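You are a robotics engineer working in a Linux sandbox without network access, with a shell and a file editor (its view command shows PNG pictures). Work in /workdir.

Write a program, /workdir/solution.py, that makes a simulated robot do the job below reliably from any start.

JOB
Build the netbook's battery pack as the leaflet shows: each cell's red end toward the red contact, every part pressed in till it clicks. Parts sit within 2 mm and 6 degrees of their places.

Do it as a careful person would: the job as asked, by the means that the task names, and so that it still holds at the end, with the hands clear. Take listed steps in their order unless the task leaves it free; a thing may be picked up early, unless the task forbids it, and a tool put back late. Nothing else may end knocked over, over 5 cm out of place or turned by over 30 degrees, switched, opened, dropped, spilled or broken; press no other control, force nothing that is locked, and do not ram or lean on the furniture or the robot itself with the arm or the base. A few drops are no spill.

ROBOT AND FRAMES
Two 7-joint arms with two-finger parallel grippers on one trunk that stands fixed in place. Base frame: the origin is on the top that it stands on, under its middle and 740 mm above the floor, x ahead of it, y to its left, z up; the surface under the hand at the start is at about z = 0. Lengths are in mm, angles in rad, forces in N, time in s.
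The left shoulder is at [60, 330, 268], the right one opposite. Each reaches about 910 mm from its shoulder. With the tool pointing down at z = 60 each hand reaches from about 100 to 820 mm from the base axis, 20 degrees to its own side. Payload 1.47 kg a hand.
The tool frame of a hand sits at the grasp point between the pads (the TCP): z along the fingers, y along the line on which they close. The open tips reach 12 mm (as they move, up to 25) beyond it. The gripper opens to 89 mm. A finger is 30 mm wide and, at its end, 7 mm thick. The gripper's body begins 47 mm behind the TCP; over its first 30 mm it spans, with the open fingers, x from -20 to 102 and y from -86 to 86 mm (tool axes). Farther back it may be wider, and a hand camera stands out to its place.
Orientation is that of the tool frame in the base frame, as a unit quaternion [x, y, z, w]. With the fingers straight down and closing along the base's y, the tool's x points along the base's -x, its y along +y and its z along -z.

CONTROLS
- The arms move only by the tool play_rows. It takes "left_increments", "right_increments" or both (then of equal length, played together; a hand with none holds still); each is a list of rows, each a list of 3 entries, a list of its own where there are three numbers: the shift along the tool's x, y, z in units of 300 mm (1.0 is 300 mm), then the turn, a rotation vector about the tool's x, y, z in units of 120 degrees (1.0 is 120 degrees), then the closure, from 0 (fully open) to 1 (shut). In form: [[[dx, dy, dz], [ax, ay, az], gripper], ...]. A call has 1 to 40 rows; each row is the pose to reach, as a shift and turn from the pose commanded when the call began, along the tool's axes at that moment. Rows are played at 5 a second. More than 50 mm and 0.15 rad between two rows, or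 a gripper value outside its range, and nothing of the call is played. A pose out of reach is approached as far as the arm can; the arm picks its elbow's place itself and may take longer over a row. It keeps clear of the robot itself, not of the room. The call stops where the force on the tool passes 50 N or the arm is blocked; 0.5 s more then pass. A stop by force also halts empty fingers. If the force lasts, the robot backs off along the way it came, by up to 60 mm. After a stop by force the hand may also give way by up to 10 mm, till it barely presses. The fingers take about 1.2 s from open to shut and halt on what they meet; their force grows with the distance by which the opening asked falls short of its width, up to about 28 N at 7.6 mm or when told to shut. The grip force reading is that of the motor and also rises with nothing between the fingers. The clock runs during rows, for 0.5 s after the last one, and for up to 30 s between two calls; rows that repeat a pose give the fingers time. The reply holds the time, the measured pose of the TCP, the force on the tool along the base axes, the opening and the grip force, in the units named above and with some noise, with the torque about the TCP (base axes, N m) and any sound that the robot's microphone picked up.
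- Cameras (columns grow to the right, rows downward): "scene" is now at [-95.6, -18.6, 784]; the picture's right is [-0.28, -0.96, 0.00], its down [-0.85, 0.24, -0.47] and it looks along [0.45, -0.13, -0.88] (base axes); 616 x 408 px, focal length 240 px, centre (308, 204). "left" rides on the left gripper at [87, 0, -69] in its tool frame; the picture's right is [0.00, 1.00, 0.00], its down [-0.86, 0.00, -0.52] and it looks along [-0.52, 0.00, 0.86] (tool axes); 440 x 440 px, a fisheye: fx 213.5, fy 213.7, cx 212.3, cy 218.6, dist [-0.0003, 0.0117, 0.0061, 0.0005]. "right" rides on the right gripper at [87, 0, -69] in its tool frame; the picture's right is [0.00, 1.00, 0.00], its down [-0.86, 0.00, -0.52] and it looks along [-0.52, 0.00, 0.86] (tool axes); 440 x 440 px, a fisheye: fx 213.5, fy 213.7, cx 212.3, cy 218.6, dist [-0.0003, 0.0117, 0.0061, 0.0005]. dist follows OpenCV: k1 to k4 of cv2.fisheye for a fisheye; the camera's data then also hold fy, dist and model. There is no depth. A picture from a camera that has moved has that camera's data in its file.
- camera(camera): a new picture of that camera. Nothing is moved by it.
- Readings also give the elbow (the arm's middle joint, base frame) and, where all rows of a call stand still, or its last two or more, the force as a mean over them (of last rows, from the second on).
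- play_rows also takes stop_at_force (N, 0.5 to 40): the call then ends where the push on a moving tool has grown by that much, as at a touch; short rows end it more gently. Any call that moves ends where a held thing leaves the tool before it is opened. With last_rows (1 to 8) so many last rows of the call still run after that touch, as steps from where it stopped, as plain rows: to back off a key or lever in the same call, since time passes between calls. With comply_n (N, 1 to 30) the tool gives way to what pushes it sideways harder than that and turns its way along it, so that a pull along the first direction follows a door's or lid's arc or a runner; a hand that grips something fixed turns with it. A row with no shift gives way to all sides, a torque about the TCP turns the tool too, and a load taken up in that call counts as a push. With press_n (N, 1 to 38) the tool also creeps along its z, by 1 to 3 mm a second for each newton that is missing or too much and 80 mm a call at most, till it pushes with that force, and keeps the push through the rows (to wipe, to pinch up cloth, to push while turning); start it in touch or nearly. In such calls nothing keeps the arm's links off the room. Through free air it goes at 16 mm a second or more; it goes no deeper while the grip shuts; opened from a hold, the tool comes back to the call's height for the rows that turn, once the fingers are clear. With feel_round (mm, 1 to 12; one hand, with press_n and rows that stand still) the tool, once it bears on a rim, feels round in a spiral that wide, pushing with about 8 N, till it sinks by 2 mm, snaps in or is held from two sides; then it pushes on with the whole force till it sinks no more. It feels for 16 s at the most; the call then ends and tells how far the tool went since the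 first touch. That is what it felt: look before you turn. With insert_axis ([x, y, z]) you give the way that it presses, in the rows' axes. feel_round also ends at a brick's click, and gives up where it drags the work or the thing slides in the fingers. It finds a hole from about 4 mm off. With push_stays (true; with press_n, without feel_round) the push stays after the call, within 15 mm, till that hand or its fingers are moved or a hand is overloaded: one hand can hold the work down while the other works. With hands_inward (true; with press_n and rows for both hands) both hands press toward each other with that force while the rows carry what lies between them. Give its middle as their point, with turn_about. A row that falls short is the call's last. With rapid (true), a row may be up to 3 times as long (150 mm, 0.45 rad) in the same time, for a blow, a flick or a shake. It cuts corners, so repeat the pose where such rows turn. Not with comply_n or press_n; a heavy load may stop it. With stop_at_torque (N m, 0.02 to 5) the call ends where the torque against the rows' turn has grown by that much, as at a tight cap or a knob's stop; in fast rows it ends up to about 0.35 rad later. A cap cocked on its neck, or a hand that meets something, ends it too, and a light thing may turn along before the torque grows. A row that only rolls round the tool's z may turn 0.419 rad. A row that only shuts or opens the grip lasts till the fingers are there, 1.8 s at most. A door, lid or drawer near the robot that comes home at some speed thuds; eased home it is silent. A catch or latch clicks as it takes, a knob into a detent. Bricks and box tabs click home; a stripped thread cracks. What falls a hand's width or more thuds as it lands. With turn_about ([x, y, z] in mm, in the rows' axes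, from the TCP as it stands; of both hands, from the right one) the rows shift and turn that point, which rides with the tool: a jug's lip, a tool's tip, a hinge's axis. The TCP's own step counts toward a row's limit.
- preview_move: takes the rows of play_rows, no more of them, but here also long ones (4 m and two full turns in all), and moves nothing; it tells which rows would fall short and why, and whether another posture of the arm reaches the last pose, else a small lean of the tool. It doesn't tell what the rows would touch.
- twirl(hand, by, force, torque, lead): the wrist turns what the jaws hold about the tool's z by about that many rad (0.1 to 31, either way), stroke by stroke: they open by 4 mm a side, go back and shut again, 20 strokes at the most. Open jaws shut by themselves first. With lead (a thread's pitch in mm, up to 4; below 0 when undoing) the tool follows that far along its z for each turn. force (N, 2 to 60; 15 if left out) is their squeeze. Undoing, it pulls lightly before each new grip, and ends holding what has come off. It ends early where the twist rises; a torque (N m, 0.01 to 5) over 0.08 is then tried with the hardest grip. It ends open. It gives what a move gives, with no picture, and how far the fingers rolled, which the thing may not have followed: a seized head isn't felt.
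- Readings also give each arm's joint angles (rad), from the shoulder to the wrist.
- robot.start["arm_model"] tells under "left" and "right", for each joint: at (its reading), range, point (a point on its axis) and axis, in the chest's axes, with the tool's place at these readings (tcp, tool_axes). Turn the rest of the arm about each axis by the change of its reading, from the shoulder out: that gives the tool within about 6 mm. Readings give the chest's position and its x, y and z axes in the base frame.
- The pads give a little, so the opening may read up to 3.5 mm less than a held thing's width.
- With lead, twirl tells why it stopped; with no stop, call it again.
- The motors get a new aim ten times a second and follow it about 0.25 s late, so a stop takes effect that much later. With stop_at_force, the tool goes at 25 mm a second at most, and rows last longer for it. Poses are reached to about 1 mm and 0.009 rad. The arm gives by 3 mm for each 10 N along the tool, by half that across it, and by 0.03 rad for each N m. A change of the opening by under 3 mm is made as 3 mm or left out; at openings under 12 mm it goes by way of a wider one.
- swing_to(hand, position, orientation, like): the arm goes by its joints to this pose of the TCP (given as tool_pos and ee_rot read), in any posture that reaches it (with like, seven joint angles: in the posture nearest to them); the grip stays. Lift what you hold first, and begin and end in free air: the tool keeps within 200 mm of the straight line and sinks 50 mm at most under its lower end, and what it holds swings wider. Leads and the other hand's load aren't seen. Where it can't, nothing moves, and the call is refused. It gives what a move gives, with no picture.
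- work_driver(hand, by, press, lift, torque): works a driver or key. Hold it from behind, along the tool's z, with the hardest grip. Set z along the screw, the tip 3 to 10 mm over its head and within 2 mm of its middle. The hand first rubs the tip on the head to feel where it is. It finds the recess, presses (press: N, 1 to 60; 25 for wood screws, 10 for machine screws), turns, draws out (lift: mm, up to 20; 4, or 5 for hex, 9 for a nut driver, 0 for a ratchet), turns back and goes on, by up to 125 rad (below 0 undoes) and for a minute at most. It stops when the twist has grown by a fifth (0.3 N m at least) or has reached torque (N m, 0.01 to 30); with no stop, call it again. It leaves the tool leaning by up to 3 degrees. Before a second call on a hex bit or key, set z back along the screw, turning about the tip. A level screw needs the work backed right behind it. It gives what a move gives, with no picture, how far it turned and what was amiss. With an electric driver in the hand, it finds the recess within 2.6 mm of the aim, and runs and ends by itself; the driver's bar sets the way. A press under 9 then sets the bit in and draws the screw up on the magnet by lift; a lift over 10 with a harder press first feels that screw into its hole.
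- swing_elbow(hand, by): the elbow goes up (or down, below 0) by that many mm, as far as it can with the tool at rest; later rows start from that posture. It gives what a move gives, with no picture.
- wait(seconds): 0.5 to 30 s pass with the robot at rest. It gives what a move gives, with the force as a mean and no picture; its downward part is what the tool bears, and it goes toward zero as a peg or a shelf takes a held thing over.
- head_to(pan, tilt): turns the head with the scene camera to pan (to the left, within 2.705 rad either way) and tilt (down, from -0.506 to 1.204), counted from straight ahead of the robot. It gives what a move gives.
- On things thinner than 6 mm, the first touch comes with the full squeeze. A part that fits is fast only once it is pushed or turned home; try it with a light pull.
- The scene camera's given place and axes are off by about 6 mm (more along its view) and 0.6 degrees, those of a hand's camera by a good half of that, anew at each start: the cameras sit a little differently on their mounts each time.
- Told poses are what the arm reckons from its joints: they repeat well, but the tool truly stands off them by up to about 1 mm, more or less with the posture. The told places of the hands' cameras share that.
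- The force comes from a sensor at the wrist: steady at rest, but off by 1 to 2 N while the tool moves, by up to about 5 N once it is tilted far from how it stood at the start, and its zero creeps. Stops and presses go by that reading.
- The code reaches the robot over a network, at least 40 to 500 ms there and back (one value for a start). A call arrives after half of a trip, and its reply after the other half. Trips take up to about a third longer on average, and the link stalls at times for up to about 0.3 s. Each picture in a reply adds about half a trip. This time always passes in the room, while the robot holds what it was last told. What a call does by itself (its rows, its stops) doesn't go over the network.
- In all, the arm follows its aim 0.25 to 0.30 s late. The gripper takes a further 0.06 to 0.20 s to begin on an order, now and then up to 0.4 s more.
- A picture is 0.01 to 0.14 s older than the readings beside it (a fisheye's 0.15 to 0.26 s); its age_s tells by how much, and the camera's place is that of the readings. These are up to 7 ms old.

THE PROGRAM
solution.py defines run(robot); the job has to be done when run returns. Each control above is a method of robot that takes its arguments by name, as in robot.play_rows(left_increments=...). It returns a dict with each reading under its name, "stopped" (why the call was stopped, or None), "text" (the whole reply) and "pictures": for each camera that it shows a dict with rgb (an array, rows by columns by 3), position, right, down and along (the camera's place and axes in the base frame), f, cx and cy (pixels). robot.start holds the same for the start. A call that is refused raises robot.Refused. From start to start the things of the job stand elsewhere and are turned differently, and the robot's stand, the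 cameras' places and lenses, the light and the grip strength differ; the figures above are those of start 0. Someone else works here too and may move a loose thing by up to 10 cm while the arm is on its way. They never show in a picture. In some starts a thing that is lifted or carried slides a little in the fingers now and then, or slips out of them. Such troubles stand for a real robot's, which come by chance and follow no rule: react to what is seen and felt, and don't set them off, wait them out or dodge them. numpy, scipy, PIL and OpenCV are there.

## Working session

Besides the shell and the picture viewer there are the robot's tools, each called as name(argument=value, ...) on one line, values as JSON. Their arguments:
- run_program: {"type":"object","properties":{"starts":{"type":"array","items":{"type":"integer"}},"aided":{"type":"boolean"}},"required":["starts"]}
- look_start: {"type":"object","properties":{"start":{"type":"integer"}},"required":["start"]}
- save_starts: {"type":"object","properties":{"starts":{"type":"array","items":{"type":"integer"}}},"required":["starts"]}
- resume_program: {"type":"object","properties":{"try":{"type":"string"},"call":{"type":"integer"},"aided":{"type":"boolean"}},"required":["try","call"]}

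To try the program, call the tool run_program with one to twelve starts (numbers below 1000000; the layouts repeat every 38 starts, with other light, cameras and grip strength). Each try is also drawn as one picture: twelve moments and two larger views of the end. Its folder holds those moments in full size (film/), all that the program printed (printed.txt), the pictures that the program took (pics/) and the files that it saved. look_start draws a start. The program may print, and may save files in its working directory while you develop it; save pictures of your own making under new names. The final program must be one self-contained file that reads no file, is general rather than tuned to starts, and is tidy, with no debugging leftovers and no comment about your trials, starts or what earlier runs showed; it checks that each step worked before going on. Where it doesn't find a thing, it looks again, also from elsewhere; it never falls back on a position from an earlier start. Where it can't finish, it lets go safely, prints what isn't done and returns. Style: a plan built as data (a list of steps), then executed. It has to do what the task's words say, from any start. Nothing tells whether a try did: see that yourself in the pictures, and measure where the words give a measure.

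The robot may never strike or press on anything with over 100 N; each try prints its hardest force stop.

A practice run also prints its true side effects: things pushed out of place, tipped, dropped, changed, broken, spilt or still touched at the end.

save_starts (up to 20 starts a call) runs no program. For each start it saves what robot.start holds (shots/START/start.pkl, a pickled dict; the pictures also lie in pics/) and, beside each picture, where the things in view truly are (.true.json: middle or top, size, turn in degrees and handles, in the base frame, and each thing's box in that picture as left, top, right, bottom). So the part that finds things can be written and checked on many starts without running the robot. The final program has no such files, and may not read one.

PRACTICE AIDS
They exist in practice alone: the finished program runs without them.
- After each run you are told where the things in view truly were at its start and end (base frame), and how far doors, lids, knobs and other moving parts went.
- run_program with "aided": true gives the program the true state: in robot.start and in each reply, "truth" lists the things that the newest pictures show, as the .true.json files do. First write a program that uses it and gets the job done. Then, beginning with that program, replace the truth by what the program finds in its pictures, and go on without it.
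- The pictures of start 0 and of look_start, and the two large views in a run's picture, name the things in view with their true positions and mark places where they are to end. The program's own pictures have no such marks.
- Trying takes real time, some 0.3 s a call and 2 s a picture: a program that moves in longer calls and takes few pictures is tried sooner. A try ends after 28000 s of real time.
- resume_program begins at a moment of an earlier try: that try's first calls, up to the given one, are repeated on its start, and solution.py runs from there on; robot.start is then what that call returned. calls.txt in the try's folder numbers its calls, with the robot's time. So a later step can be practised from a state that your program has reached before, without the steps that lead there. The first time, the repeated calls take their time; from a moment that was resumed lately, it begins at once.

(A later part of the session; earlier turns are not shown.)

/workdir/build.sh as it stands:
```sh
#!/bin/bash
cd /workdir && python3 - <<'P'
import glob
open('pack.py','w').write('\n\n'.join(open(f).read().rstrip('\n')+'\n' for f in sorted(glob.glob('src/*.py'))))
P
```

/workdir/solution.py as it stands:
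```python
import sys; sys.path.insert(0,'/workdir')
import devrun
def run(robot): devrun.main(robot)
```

run_program(starts=[266,267,269,271,272,274,275,281,283,300], aided=true)

```text
start 266: the program ran to its end; ended at 1665 s after 845 calls; force stops 0; side effects: none; picture: runs/050_start266/film.png
truly, at the start (base frame, mm): black contact middle [365.0, 25.0, 25.0], turned -90.0 degrees; link contact middle [255.0, 8.0, 15.0], turned -149.0 degrees; link contact middle [385.0, 228.0, 15.0], turned 90.0 degrees; red contact middle [333.0, 157.0, 15.0], turned 36.0 degrees; lithium cell middle [374.0, -340.0, 26.0], turned -90.0 degrees; lithium cell middle [452.0, -419.0, 18.0], turned 176.0 degrees; lithium cell middle [299.0, -340.0, 26.0], turned -90.0 degrees; lithium cell middle [250.0, -508.0, 21.0], turned 130.0 degrees; lithium cell middle [156.0, -35.0, 21.0], turned 74.0 degrees; lithium cell middle [169.0, -514.0, 21.0], turned -15.0 degrees; protection board middle [266.0, 253.0, 3.0], turned 3.0 degrees; blade connector middle [127.0, 38.0, 3.0], turned 90.0 degrees; battery lid middle [390.0, -145.0, 19.0], turned -90.0 degrees; battery leaflet middle [565.0, -130.0, 133.0], turned -90.0 degrees; battery shell middle [280.0, -145.0, 23.0], turned -90.0 degrees; green work board middle [290.0, -145.0, 10.0], turned -90.0 degrees
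truly, at the end (base frame, mm): black contact middle [286.0, -38.0, 24.0], turned 90.0 degrees; link contact middle [286.0, -181.0, 24.0], turned -91.0 degrees; link contact middle [286.0, -109.0, 24.0], turned -90.0 degrees; red contact middle [286.0, -252.0, 24.0], turned -90.0 degrees; lithium cell middle [297.0, -145.0, 23.0], turned -90.0 degrees; lithium cell middle [297.0, -74.0, 23.0], turned -90.0 degrees; lithium cell middle [297.0, -217.0, 23.0], turned -90.0 degrees; battery lid middle [280.0, -145.0, 29.0], turned -90.0 degrees; battery shell middle [280.0, -145.0, 23.0], turned -90.0 degrees
protection board: pressed in
blade connector: pressed in
black contact: the black contact slipped out of the left hand
black contact: pressed in
red contact: the fingers met something beside the red contact
red contact: pressed in
left link: pressed in
right link: pressed in
left back cell: pressed in
middle back cell: pressed in
right back cell: the right hand cannot get there
right back cell: the right hand cannot get there
right back cell: the right hand cannot get there
right back cell: pressed in
left front cell: pressed in
middle front cell: the cell slipped out of the right hand
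middle front cell: pressed in
right front cell: pressed in
lid: pressed in

start 267: the program ran to its end; ended at 1579 s after 834 calls; force stops 0; side effects: none; picture: runs/050_start267/film.png
truly, at the start (base frame, mm): black contact middle [482.0, 209.0, 15.0], turned 8.0 degrees; link contact middle [430.0, 202.0, 15.0], turned 74.0 degrees; link contact middle [348.0, 360.0, 15.0], turned 52.0 degrees; red contact middle [455.0, 377.0, 15.0], turned 49.0 degrees; lithium cell middle [400.0, -201.0, 21.0], turned 109.0 degrees; lithium cell middle [451.0, -364.0, 21.0], turned 119.0 degrees; lithium cell middle [466.0, -189.0, 21.0], turned 108.0 degrees; lithium cell middle [294.0, -324.0, 21.0], turned -112.0 degrees; lithium cell middle [137.0, -42.0, 9.0], turned -30.0 degrees; lithium cell middle [236.0, -309.0, 21.0], turned -78.0 degrees; protection board middle [325.0, 250.0, 25.0], turned -90.0 degrees; blade connector middle [269.0, -32.0, 15.0], turned 64.0 degrees; battery lid middle [440.0, 5.0, 19.0], turned -90.0 degrees; battery leaflet middle [614.0, 29.0, 133.0], turned -89.0 degrees; battery shell middle [330.0, 5.0, 23.0], turned -90.0 degrees; green work board middle [340.0, 5.0, 10.0], turned -90.0 degrees
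truly, at the end (base frame, mm): battery lid middle [330.0, 5.0, 29.0], turned -90.0 degrees
protection board: pressed in
blade connector: the fingers missed the blade connector
blade connector: pressed in
black contact: the black contact slipped out of the left hand
black contact: pressed in
red contact: pressed in
left link: pressed in
right link: pressed in
left back cell: pressed in
middle back cell: pressed in
right back cell: pressed in
left front cell: pressed in
middle front cell: pressed in
right front cell: pressed in
lid: pressed in

start 269: the program ran to its end; ended at 1516 s after 736 calls; force stops 0; side effects: none; picture: runs/050_start269/film.png
truly, at the start (base frame, mm): black contact middle [247.0, 58.0, 15.0], turned -81.0 degrees; link contact middle [239.0, 116.0, 15.0], turned -116.0 degrees; link contact middle [353.0, 301.0, 3.0], turned -103.0 degrees; red contact middle [299.0, 240.0, 15.0], turned 154.0 degrees; lithium cell middle [330.0, -267.0, 21.0], turned 81.0 degrees; lithium cell middle [471.0, -398.0, 9.0], turned 83.0 degrees; lithium cell middle [299.0, -290.0, 26.0], turned -90.0 degrees; lithium cell middle [333.0, -379.0, 21.0], turned -47.0 degrees; lithium cell middle [116.0, -153.0, 16.0], turned 1.0 degrees; lithium cell middle [183.0, -213.0, 21.0], turned 177.0 degrees; protection board middle [378.0, 206.0, 15.0], turned 14.0 degrees; blade connector middle [191.0, -5.0, 15.0], turned 43.0 degrees; battery lid middle [374.0, -76.0, 19.0], turned 88.0 degrees; battery leaflet middle [565.0, -83.0, 133.0], turned -91.0 degrees; battery shell middle [280.0, -95.0, 23.0], turned -90.0 degrees; green work board middle [290.0, -95.0, 10.0], turned -90.0 degrees
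truly, at the end (base frame, mm): black contact middle [286.0, 13.0, 24.0], turned -90.0 degrees; link contact middle [286.0, -130.0, 24.0], turned 90.0 degrees; link contact middle [286.0, -59.0, 24.0], turned 90.0 degrees; red contact middle [286.0, -202.0, 24.0], turned -90.0 degrees; lithium cell middle [275.0, -95.0, 23.0], turned -90.0 degrees; lithium cell middle [297.0, -23.0, 23.0], turned -90.0 degrees; lithium cell middle [275.0, -166.0, 23.0], turned -90.0 degrees; lithium cell middle [275.0, -23.0, 23.0], turned -90.0 degrees; lithium cell middle [297.0, -166.0, 23.0], turned -90.0 degrees; lithium cell middle [297.0, -95.0, 23.0], turned -90.0 degrees; battery lid middle [280.0, -95.0, 29.0], turned -90.0 degrees
protection board: pressed in
blade connector: pressed in
black contact: pressed in
red contact: pressed in
left link: pressed in
right link: the yellow contact leaves the other hand no room
right link: pressed in
left back cell: pressed in
middle back cell: pressed in
right back cell: pressed in
left front cell: pressed in
middle front cell: pressed in
right front cell: pressed in
lid: pressed in

start 271: the program ran to its end; ended at 1187 s after 689 calls; force stops 0; side effects: none; picture: runs/050_start271/film.png
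truly, at the start (base frame, mm): black contact middle [389.0, 150.0, 15.0], turned 88.0 degrees; link contact middle [339.0, 130.0, 15.0], turned 167.0 degrees; link contact middle [353.0, 312.0, 15.0], turned 155.0 degrees; red contact middle [299.0, 294.0, 15.0], turned 4.0 degrees; lithium cell middle [434.0, -192.0, 21.0], turned 175.0 degrees; lithium cell middle [442.0, -420.0, 21.0], turned 18.0 degrees; lithium cell middle [349.0, -240.0, 26.0], turned -90.0 degrees; lithium cell middle [304.0, -471.0, 9.0], turned 122.0 degrees; lithium cell middle [223.0, -197.0, 21.0], turned 122.0 degrees; lithium cell middle [192.0, -350.0, 21.0], turned 17.0 degrees; protection board middle [474.0, 302.0, 15.0], turned -86.0 degrees; blade connector middle [264.0, 145.0, 15.0], turned -150.0 degrees; battery lid middle [440.0, -45.0, 19.0], turned -90.0 degrees; battery leaflet middle [610.0, -39.0, 133.0], turned -90.0 degrees; battery shell middle [330.0, -45.0, 23.0], turned -90.0 degrees; green work board middle [340.0, -45.0, 10.0], turned -90.0 degrees
truly, at the end (base frame, mm): black contact middle [336.0, 62.0, 24.0], turned 90.0 degrees; link contact middle [336.0, -81.0, 24.0], turned 89.0 degrees; link contact middle [336.0, -9.0, 24.0], turned -89.0 degrees; red contact middle [336.0, -152.0, 24.0], turned 90.0 degrees; lithium cell middle [325.0, -116.0, 23.0], turned -90.0 degrees; lithium cell middle [347.0, 27.0, 23.0], turned -90.0 degrees; lithium cell middle [347.0, -116.0, 23.0], turned -90.0 degrees; lithium cell middle [347.0, -45.0, 23.0], turned -90.0 degrees; lithium cell middle [325.0, 27.0, 23.0], turned -90.0 degrees; lithium cell middle [325.0, -45.0, 23.0], turned -90.0 degrees; battery lid middle [330.0, -45.0, 29.0], turned -90.0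 degrees
protection board: pressed in
blade connector: pressed in
black contact: pressed in
red contact: pressed in
left link: pressed in
right link: pressed in
left back cell: pressed in
middle back cell: pressed in
right back cell: pressed in
left front cell: pressed in
middle front cell: pressed in
right front cell: pressed in
lid: pressed in

start 272: the program ran to its end; ended at 1204 s after 696 calls; force stops 0; side effects: none; picture: runs/050_start272/film.png
truly, at the start (base frame, mm): black contact middle [385.0, 155.0, 15.0], turned 71.0 degrees; link contact middle [361.0, 205.0, 15.0], turned -61.0 degrees; link contact middle [405.0, 302.0, 15.0], turned -107.0 degrees; red contact middle [357.0, 289.0, 15.0], turned -25.0 degrees; lithium cell middle [424.0, -190.0, 26.0], turned -90.0 degrees; lithium cell middle [472.0, -315.0, 21.0], turned -130.0 degrees; lithium cell middle [300.0, -168.0, 21.0], turned -51.0 degrees; lithium cell middle [342.0, -385.0, 18.0], turned 100.0 degrees; lithium cell middle [152.0, 11.0, 9.0], turned -14.0 degrees; lithium cell middle [212.0, -113.0, 21.0], turned -19.0 degrees; protection board middle [487.0, 378.0, 15.0], turned 112.0 degrees; blade connector middle [243.0, 107.0, 15.0], turned -142.0 degrees; battery lid middle [444.0, 21.0, 19.0], turned 93.0 degrees; battery leaflet middle [609.0, 50.0, 133.0], turned -88.0 degrees; battery shell middle [330.0, 5.0, 23.0], turned -90.0 degrees; green work board middle [340.0, 5.0, 10.0], turned -90.0 degrees
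truly, at the end (base frame, mm): battery lid middle [330.0, 5.0, 29.0], turned -90.0 degrees
protection board: pressed in
blade connector: pressed in
black contact: pressed in
red contact: pressed in
left link: pressed in
right link: pressed in
left back cell: pressed in
middle back cell: pressed in
right back cell: pressed in
left front cell: pressed in
middle front cell: pressed in
right front cell: pressed in
lid: pressed in

start 274: the program ran to its end; ended at 1189 s after 726 calls; force stops 0; side effects: none; picture: runs/050_start274/film.png
truly, at the start (base frame, mm): black contact middle [322.0, 56.0, 15.0], turned -27.0 degrees; link contact middle [388.0, 101.0, 15.0], turned 73.0 degrees; link contact middle [496.0, 230.0, 11.0], turned 0.0 degrees; red contact middle [432.0, 272.0, 15.0], turned 97.0 degrees; lithium cell middle [466.0, -284.0, 21.0], turned -92.0 degrees; lithium cell middle [429.0, -438.0, 21.0], turned -149.0 degrees; lithium cell middle [349.0, -290.0, 26.0], turned -90.0 degrees; lithium cell middle [352.0, -456.0, 21.0], turned 79.0 degrees; lithium cell middle [221.0, -230.0, 21.0], turned 67.0 degrees; lithium cell middle [132.0, -65.0, 9.0], turned 35.0 degrees; protection board middle [348.0, 275.0, 15.0], turned -58.0 degrees; blade connector middle [185.0, 100.0, 12.0], turned -73.0 degrees; battery lid middle [440.0, -95.0, 19.0], turned -90.0 degrees; battery leaflet middle [605.0, -95.0, 133.0], turned -90.0 degrees; battery shell middle [330.0, -95.0, 23.0], turned -90.0 degrees; green work board middle [340.0, -95.0, 10.0], turned -90.0 degrees
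truly, at the end (base frame, mm): black contact middle [336.0, 12.0, 24.0], turned 90.0 degrees; link contact middle [336.0, -59.0, 24.0], turned 89.0 degrees; link contact middle [336.0, -131.0, 24.0], turned 89.0 degrees; red contact middle [335.0, -202.0, 24.0], turned 89.0 degrees; lithium cell middle [347.0, -95.0, 23.0], turned -90.0 degrees; lithium cell middle [324.0, -166.0, 23.0], turned -90.0 degrees; lithium cell middle [347.0, -166.0, 23.0], turned -90.0 degrees; lithium cell middle [325.0, -23.0, 23.0], turned -90.0 degrees; lithium cell middle [347.0, -23.0, 23.0], turned -90.0 degrees; battery lid middle [330.0, -95.0, 29.0], turned -90.0 degrees
protection board: pressed in
blade connector: pressed in
black contact: pressed in
red contact: pressed in
left link: pressed in
right link: pressed in
left back cell: pressed in
middle back cell: pressed in
right back cell: pressed in
left front cell: pressed in
middle front cell: pressed in
right front cell: pressed in
lid: pressed in

start 275: the program ran to its end; ended at 1243 s after 726 calls; force stops 0; side effects: none; picture: runs/050_start275/film.png
truly, at the start (base frame, mm): black contact middle [384.0, 180.0, 15.0], turned -13.0 degrees; link contact middle [475.0, 243.0, 15.0], turned -69.0 degrees; link contact middle [380.0, 394.0, 15.0], turned 120.0 degrees; red contact middle [288.0, 286.0, 15.0], turned 28.0 degrees; lithium cell middle [401.0, -159.0, 21.0], turned 90.0 degrees; lithium cell middle [291.0, -197.0, 21.0], turned 137.0 degrees; lithium cell middle [317.0, -103.0, 21.0], turned 118.0 degrees; lithium cell middle [369.0, -392.0, 9.0], turned -1.0 degrees; lithium cell middle [119.0, -59.0, 9.0], turned 50.0 degrees; lithium cell middle [218.0, -303.0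, 21.0], turned 92.0 degrees; protection board middle [286.0, 420.0, 15.0], turned 72.0 degrees; blade connector middle [239.0, 32.0, 15.0], turned 13.0 degrees; battery lid middle [440.0, 55.0, 19.0], turned -90.0 degrees; battery leaflet middle [605.0, 55.0, 133.0], turned -90.0 degrees; battery shell middle [330.0, 55.0, 23.0], turned -90.0 degrees; green work board middle [340.0, 55.0, 10.0], turned -90.0 degrees
truly, at the end (base frame, mm): battery lid middle [330.0, 55.0, 29.0], turned -90.0 degrees
protection board: pressed in
blade connector: pressed in
black contact: pressed in
red contact: the fingers missed the red contact
red contact: pressed in
left link: pressed in
right link: pressed in
left back cell: pressed in
middle back cell: pressed in
right back cell: pressed in
left front cell: pressed in
middle front cell: pressed in
right front cell: pressed in
lid: pressed in

start 281: the program ran to its end; ended at 1394 s after 808 calls; force stops 0; side effects: none; picture: runs/050_start281/film.png
truly, at the start (base frame, mm): black contact middle [373.0, 196.0, 15.0], turned -171.0 degrees; link contact middle [289.0, 170.0, 15.0], turned -48.0 degrees; link contact middle [490.0, 305.0, 15.0], turned 0.0 degrees; red contact middle [422.0, 380.0, 15.0], turned 83.0 degrees; lithium cell middle [461.0, -177.0, 21.0], turned -121.0 degrees; lithium cell middle [316.0, -358.0, 21.0], turned -98.0 degrees; lithium cell middle [326.0, -151.0, 21.0], turned 37.0 degrees; lithium cell middle [288.0, -234.0, 21.0], turned -160.0 degrees; lithium cell middle [155.0, -127.0, 9.0], turned 145.0 degrees; lithium cell middle [237.0, -68.0, 21.0], turned -96.0 degrees; protection board middle [428.0, 250.0, 15.0], turned -176.0 degrees; blade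 connector middle [164.0, 3.0, 3.0], turned -19.0 degrees; battery lid middle [440.0, 5.0, 19.0], turned -90.0 degrees; battery shell middle [330.0, 5.0, 23.0], turned -90.0 degrees; green work board middle [340.0, 5.0, 10.0], turned -90.0 degrees; battery leaflet middle [610.0, -16.0, 133.0], turned -90.0 degrees
truly, at the end (base frame, mm): black contact middle [335.0, 113.0, 24.0], turned 90.0 degrees; link contact middle [336.0, -30.0, 24.0], turned -90.0 degrees; link contact middle [335.0, 41.0, 24.0], turned 90.0 degrees; red contact middle [336.0, -102.0, 24.0], turned -89.0 degrees; lithium cell middle [346.0, 77.0, 23.0], turned -90.0 degrees; lithium cell middle [347.0, 5.0, 23.0], turned -90.0 degrees; lithium cell middle [347.0, -66.0, 23.0], turned -90.0 degrees; battery lid middle [330.0, 5.0, 29.0], turned -90.0 degrees
protection board: pressed in
blade connector: the blade connector has been moved
blade connector: pressed in
black contact: pressed in
red contact: pressed in
left link: pressed in
right link: pressed in
left back cell: pressed in
middle back cell: pressed in
right back cell: pressed in
left front cell: the cell slipped out of the right hand
left front cell: pressed in
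middle front cell: pressed in
right front cell: pressed in
lid: pressed in

start 283: the program ran to its end; ended at 1307 s after 715 calls; force stops 0; side effects: none; picture: runs/050_start283/film.png
truly, at the start (base frame, mm): black contact middle [467.0, 249.0, 15.0], turned -64.0 degrees; link contact middle [381.0, 254.0, 15.0], turned 3.0 degrees; link contact middle [451.0, 360.0, 15.0], turned 158.0 degrees; red contact middle [335.0, 426.0, 15.0], turned 80.0 degrees; lithium cell middle [396.0, -106.0, 21.0], turned -112.0 degrees; lithium cell middle [454.0, -295.0, 21.0], turned 168.0 degrees; lithium cell middle [349.0, -140.0, 26.0], turned -90.0 degrees; lithium cell middle [294.0, -311.0, 21.0], turned 99.0 degrees; lithium cell middle [151.0, -162.0, 9.0], turned -19.0 degrees; lithium cell middle [169.0, -14.0, 9.0], turned -73.0 degrees; protection board middle [450.0, 435.0, 15.0], turned 2.0 degrees; blade connector middle [198.0, 169.0, 15.0], turned 103.0 degrees; battery lid middle [440.0, 55.0, 19.0], turned -90.0 degrees; battery shell middle [330.0, 55.0, 23.0], turned -90.0 degrees; battery leaflet middle [614.0, 46.0, 133.0], turned -89.0 degrees; green work board middle [340.0, 55.0, 10.0], turned -90.0 degrees
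truly, at the end (base frame, mm): battery lid middle [331.0, 54.0, 29.0], turned -90.0 degrees
protection board: pressed in
blade connector: pressed in
black contact: pressed in
red contact: pressed in
left link: pressed in
right link: pressed in
left back cell: pressed in
middle back cell: pressed in
right back cell: pressed in
left front cell: pressed in
middle front cell: pressed in
right front cell: pressed in
lid: pressed in

start 300: the program ran to its end; ended at 1441 s after 765 calls; force stops 0; side effects: none; picture: runs/050_start300/film.png
truly, at the start (base frame, mm): black contact middle [355.0, 82.0, 15.0], turned -166.0 degrees; link contact middle [394.0, 45.0, 15.0], turned 100.0 degrees; link contact middle [315.0, 265.0, 15.0], turned -93.0 degrees; red contact middle [296.0, 226.0, 15.0], turned -103.0 degrees; lithium cell middle [417.0, -221.0, 21.0], turned 0.0 degrees; lithium cell middle [481.0, -422.0, 21.0], turned 161.0 degrees; lithium cell middle [349.0, -290.0, 26.0], turned -90.0 degrees; lithium cell middle [316.0, -446.0, 21.0], turned 94.0 degrees; lithium cell middle [174.0, -154.0, 17.0], turned 166.0 degrees; lithium cell middle [158.0, -310.0, 9.0], turned 117.0 degrees; protection board middle [414.0, 291.0, 14.0], turned 88.0 degrees; blade connector middle [177.0, -22.0, 10.0], turned 156.0 degrees; battery lid middle [440.0, -95.0, 19.0], turned -90.0 degrees; battery leaflet middle [612.0, -64.0, 133.0], turned -91.0 degrees; battery shell middle [330.0, -95.0, 23.0], turned -90.0 degrees; green work board middle [340.0, -95.0, 10.0], turned -90.0 degrees
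truly, at the end (base frame, mm): black contact middle [337.0, 12.0, 24.0], turned -91.0 degrees; link contact middle [335.0, -131.0, 24.0], turned 89.0 degrees; link contact middle [336.0, -59.0, 24.0], turned -90.0 degrees; red contact middle [335.0, -202.0, 24.0], turned -90.0 degrees; lithium cell middle [325.0, -95.0, 23.0], turned -92.0 degrees; lithium cell middle [347.0, -23.0, 23.0], turned -90.0 degrees; lithium cell middle [347.0, -95.0, 23.0], turned -91.0 degrees; lithium cell middle [346.0, -166.0, 23.0], turned -90.0 degrees; lithium cell middle [325.0, -23.0, 23.0], turned -90.0 degrees; lithium cell middle [324.0, -166.0, 23.0], turned -90.0 degrees; battery lid middle [330.0, -95.0, 29.0], turned -90.0 degrees
protection board: pressed in
blade connector: pressed in
black contact: pressed in
red contact: pressed in
left link: pressed in
right link: pressed in
left back cell: pressed in
middle back cell: pressed in
right back cell: pressed in
left front cell: pressed in
middle front cell: pressed in
right front cell: the fingers met something beside the cell
right front cell: pressed in
lid: pressed in
```

```bash
cd /workdir; awk '/===== right back cell/{f=1} /===== left front/{f=0} f' runs/050_start266/log.txt | grep -vE "swing [lr]|rows|orient|back_off|fitted" | sed -E 's/ lens\[.*//' | cut -c1-160 | head -32; echo; awk '/===== right front cell/{f=1} /===== lid/{f=0} f' runs/050_start300/log.txt | grep -vE "swing [lr]|orient|back_off|fitted" | sed -E 's/ lens\[.*//' | cut -c1-160 | head -30
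```

```text
#605 1200s ===== right back cell cpu 429
#605 1200s locate right 
#612 1221s   find cell 0.75 [169.4, -514.5, 21.3] x[0.97, -0.25, 0.0] z[-0.0, -0.0, 1.0] err[0.4, -0.5, 0.3] true yaw-15.0 tilt11 1s
#612 1221s pick right 
#616 1231s   pick sup [0.82, 0.76, 0.83] moved [-0.1, 0.3, -0.6, 0.0, 0.0, -0.1] err[0.4, -0.2, -0.3] true yaw-15.0 tilt11
#616 1231s close_on right w18.0 gap5 cost0.4 tool [0.0, -5.8, 21.6] x[1.0, 0.0, 0.0] z[0.0, 0.26, -0.97]
#620 1239s ===== right back cell cpu 445
#620 1239s insert right 
#622 1244s REFUSED swing_to it found no way there; nothing moved [296.3, -217.0, 73.2] [-0.58, -0.92, 1.2, 2.88, 1.04, 1.03, 1.27]
#622 1244s REFUSED swing_to it found no way there; nothing moved [296.3, -217.0, 73.2] [-0.58, -0.92, 1.2, 2.88, 1.04, 1.03, 1.27]
#622 1244s SETBACK insert the right hand cannot get there
#622 1244s ===== right back cell cpu 445
#622 1244s insert right 
#622 1244s SETBACK insert the right hand cannot get there
#623 1246s ===== right back cell cpu 445
#623 1246s insert right 
#623 1246s SETBACK insert the right hand cannot get there
#623 1246s ===== right back cell cpu 445
#623 1246s lay_down right 
#627 1256s ===== right back cell cpu 446
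#627 1256s locate left 
#634 1279s   find cell 0.80 [181.8, 14.3, 22.1] x[-0.71, 0.71, -0.01] z[-0.0, 0.0, 1.0] err[0.8, -1.7, 1.1] true yaw135.0 tilt24 1s
#634 1279s pick left 
#638 1289s   pick sup [0.82, 0.83, 0.81] moved [0.3, 0.1, -0.2, -0.0, 0.1, 0.0] err[0.5, -1.5, 0.9] true yaw135.0 tilt24
#638 1289s close_on left w18.0 gap5 cost0.6 tool [6.0, 0.0, 22.4] x[-1.0, 0.0, 0.0] z[0.0, 0.0, -1.0]
#642 1296s ===== right back cell cpu 463
#642 1296s insert left 
#653 1316s press left 
#655 1319s push left 

#634 1180s ===== right front cell cpu 430
#634 1180s locate right 
#641 1201s   find cell 0.67 [159.0, -310.9, 9.3] x[-0.45, 0.89, -0.0] z[-0.0, 0.0, 1.0] err[1.0, -0.9, 0.3] true yaw117.0 tilt124 1s
#641 1201s pick right 
#642 1213s    rows r n1 d[0.0, 0.0, 0.0] a[0.0, -0.0, 0.0] feel None -> [174.8, -460.2, 78.6] F[-0.1, -0.1, -0.8] w75.8 
#643 1215s REFUSED swing_to it found no way there; nothing moved [182.1, -356.9, 62.7] [0.37, -0.43, -1.2, 2.89, -0.09, 1.16, -2.61]
#644 1217s REFUSED swing_to it found no way there; nothing moved [182.1, -356.9, 62.7] [0.37, -0.43, -1.2, 2.89, -0.09, 1.16, -2.61]
#644 1217s REFUSED swing_to it found no way there; nothing moved [182.1, -356.9, 63.3] [-0.14, -0.22, -0.6, 2.88, 0.18, 1.18, -2.85]
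#645 1219s REFUSED swing_to it found no way there; nothing moved [182.1, -356.9, 63.3] [-0.14, -0.22, -0.6, 2.88, 0.18, 1.18, -2.85]
#648 1227s    rows r n1 d[-0.0, 0.0, 0.0] a[0.0, 0.0, 0.0] feel None -> [183.7, -298.2, 64.3] F[0.1, -1.2, -0.6] w71.0 
#650 1228s   pick sup [0.71, 0.68, 0.54] moved [-0.0, 0.5, 0.3, 0.0, -0.1, 0.2] err[0.6, -1.1, 0.5] true yaw117.0 tilt124
#650 1228s close_on right w65.0 gap3 cost23.2 tool [0.0, -7.4, 20.5] x[0.0, -0.87, -0.5] z[0.0, 0.5, -0.87]
#651 1230s    rows r n1 d[-0.8, 0.2, 20.1] a[-0.2, -0.0, -0.2] feel 6 -> [173.5, -303.5, 47.5] F[0.5, -1.1, -0.1] w71.0 
#652 1231s    rows r n1 d[0.4, 0.0, -0.1] a[0.0, 0.0, 0.0] feel 6 -> [174.9, -303.7, 47.5] F[0.6, -1.0, -0.3] w71.0 
#653 1232s    rows r n1 d[-0.1, -0.4, 0.2] a[0.0, 0.0, 0.1] feel 6 -> [173.7, -302.7, 47.5] F[0.4, -0.9, 0.0] w71.0 
#654 1234s    rows r n5 d[0.3, 0.6, 20.1] a[0.1, 0.0, 0.2] feel 4 -> [168.1, -306.6, 35.3] F[-0.2, -1.2, 1.0] w71.0 stopped in row 5 (right hand): the force on 
#655 1235s    rows r n3 d[-0.0, 0.0, -35.0] a[0.0, 0.0, 0.0] feel None -> [183.5, -298.6, 66.0] F[0.5, -1.1, -0.2] w71.0 
#655 1235s SETBACK close_on the fingers met something beside the cell
#655 1235s SETBACK pick the fingers met something beside the cell
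#656 1237s    rows r n4 d[-15.0, -0.0, -26.0] a[-0.0, -0.0, 0.0] feel 8 -> [183.3, -298.2, 95.8] F[0.4, -1.3, -0.3] w71.0 
#656 1237s ===== right front cell cpu 452
#656 1237s locate left 
#665 1262s   find cell 0.69 [158.5, -310.4, 9.4] x[-0.45, 0.89, -0.01] z[-0.0, 0.0, 1.0] err[0.5, -0.4, 0.4] true yaw117.0 tilt124 1s
#665 1262s pick left 
#666 1273s    rows l n1 d[-0.0, 0.0, 0.0] a[-0.0, -0.0, -0.0] feel None -> [237.0, -339.7, 82.1] F[-0.6, 0.4, -0.5] w74.4 
#670 1280s   pick sup [0.76, 0.68, 0.61] moved [-0.2, 0.6, 0.1, -0.0, -0.2, 0.1] err[0.1, -0.8, 0.4] true yaw117.0 tilt124
#670 1280s close_on left w65.0 gap5 cost14.7 tool [0.0, -2.6, 20.4] x[0.0, -0.87, -0.5] z[0.0, 0.5, -0.87]
#671 1282s    rows l n1 d[-0.4, 0.2, 19.9] a[0.3, 0.2, -0.3] feel 6 -> [169.0, -305.1, 46.9] F[-0.1, -0.5, -0.2] w74.4 
#672 1284s    rows l n4 d[0.1, 0.2, 19.7] a[-0.1, -0.0, -0.0] feel 4 -> [160.6, -309.4, 29.6] F[0.0, -0.5, -0.2] w74.4 
#673 1285s    rows l n1 d[0.0, 0.0, 0.0] a[-0.0, 0.0, 0.0] feel None -> [160.7, -309.5, 29.8] F[0.2, -0.8, 0.2] w65.1 
```

```bash
cd /workdir; ./build.sh; cp pack.py solution.py; cp pack.py final_051.py; rm -rf src_v051; cp -r src src_v051; python3 -m pyflakes solution.py 2>&1 | head -3; grep -nE "open\(|pickle|truth|import " solution.py; diff final_045.py solution.py | grep -c '^[<>]'; md5sum solution.py
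```

```text
python3.13: No module named pyflakes
6:import itertools
7:from contextlib import suppress
8:from dataclasses import dataclass
9:from functools import cache, partial
11:import cv2
12:import numpy as np
13:from numpy import radians
14:from numpy.linalg import inv, norm
15:from scipy import ndimage
16:from scipy.spatial import ConvexHull
17:from scipy.spatial.transform import Rotation
33
03977be80533418ebfdf8d9a91e71130  solution.py
```

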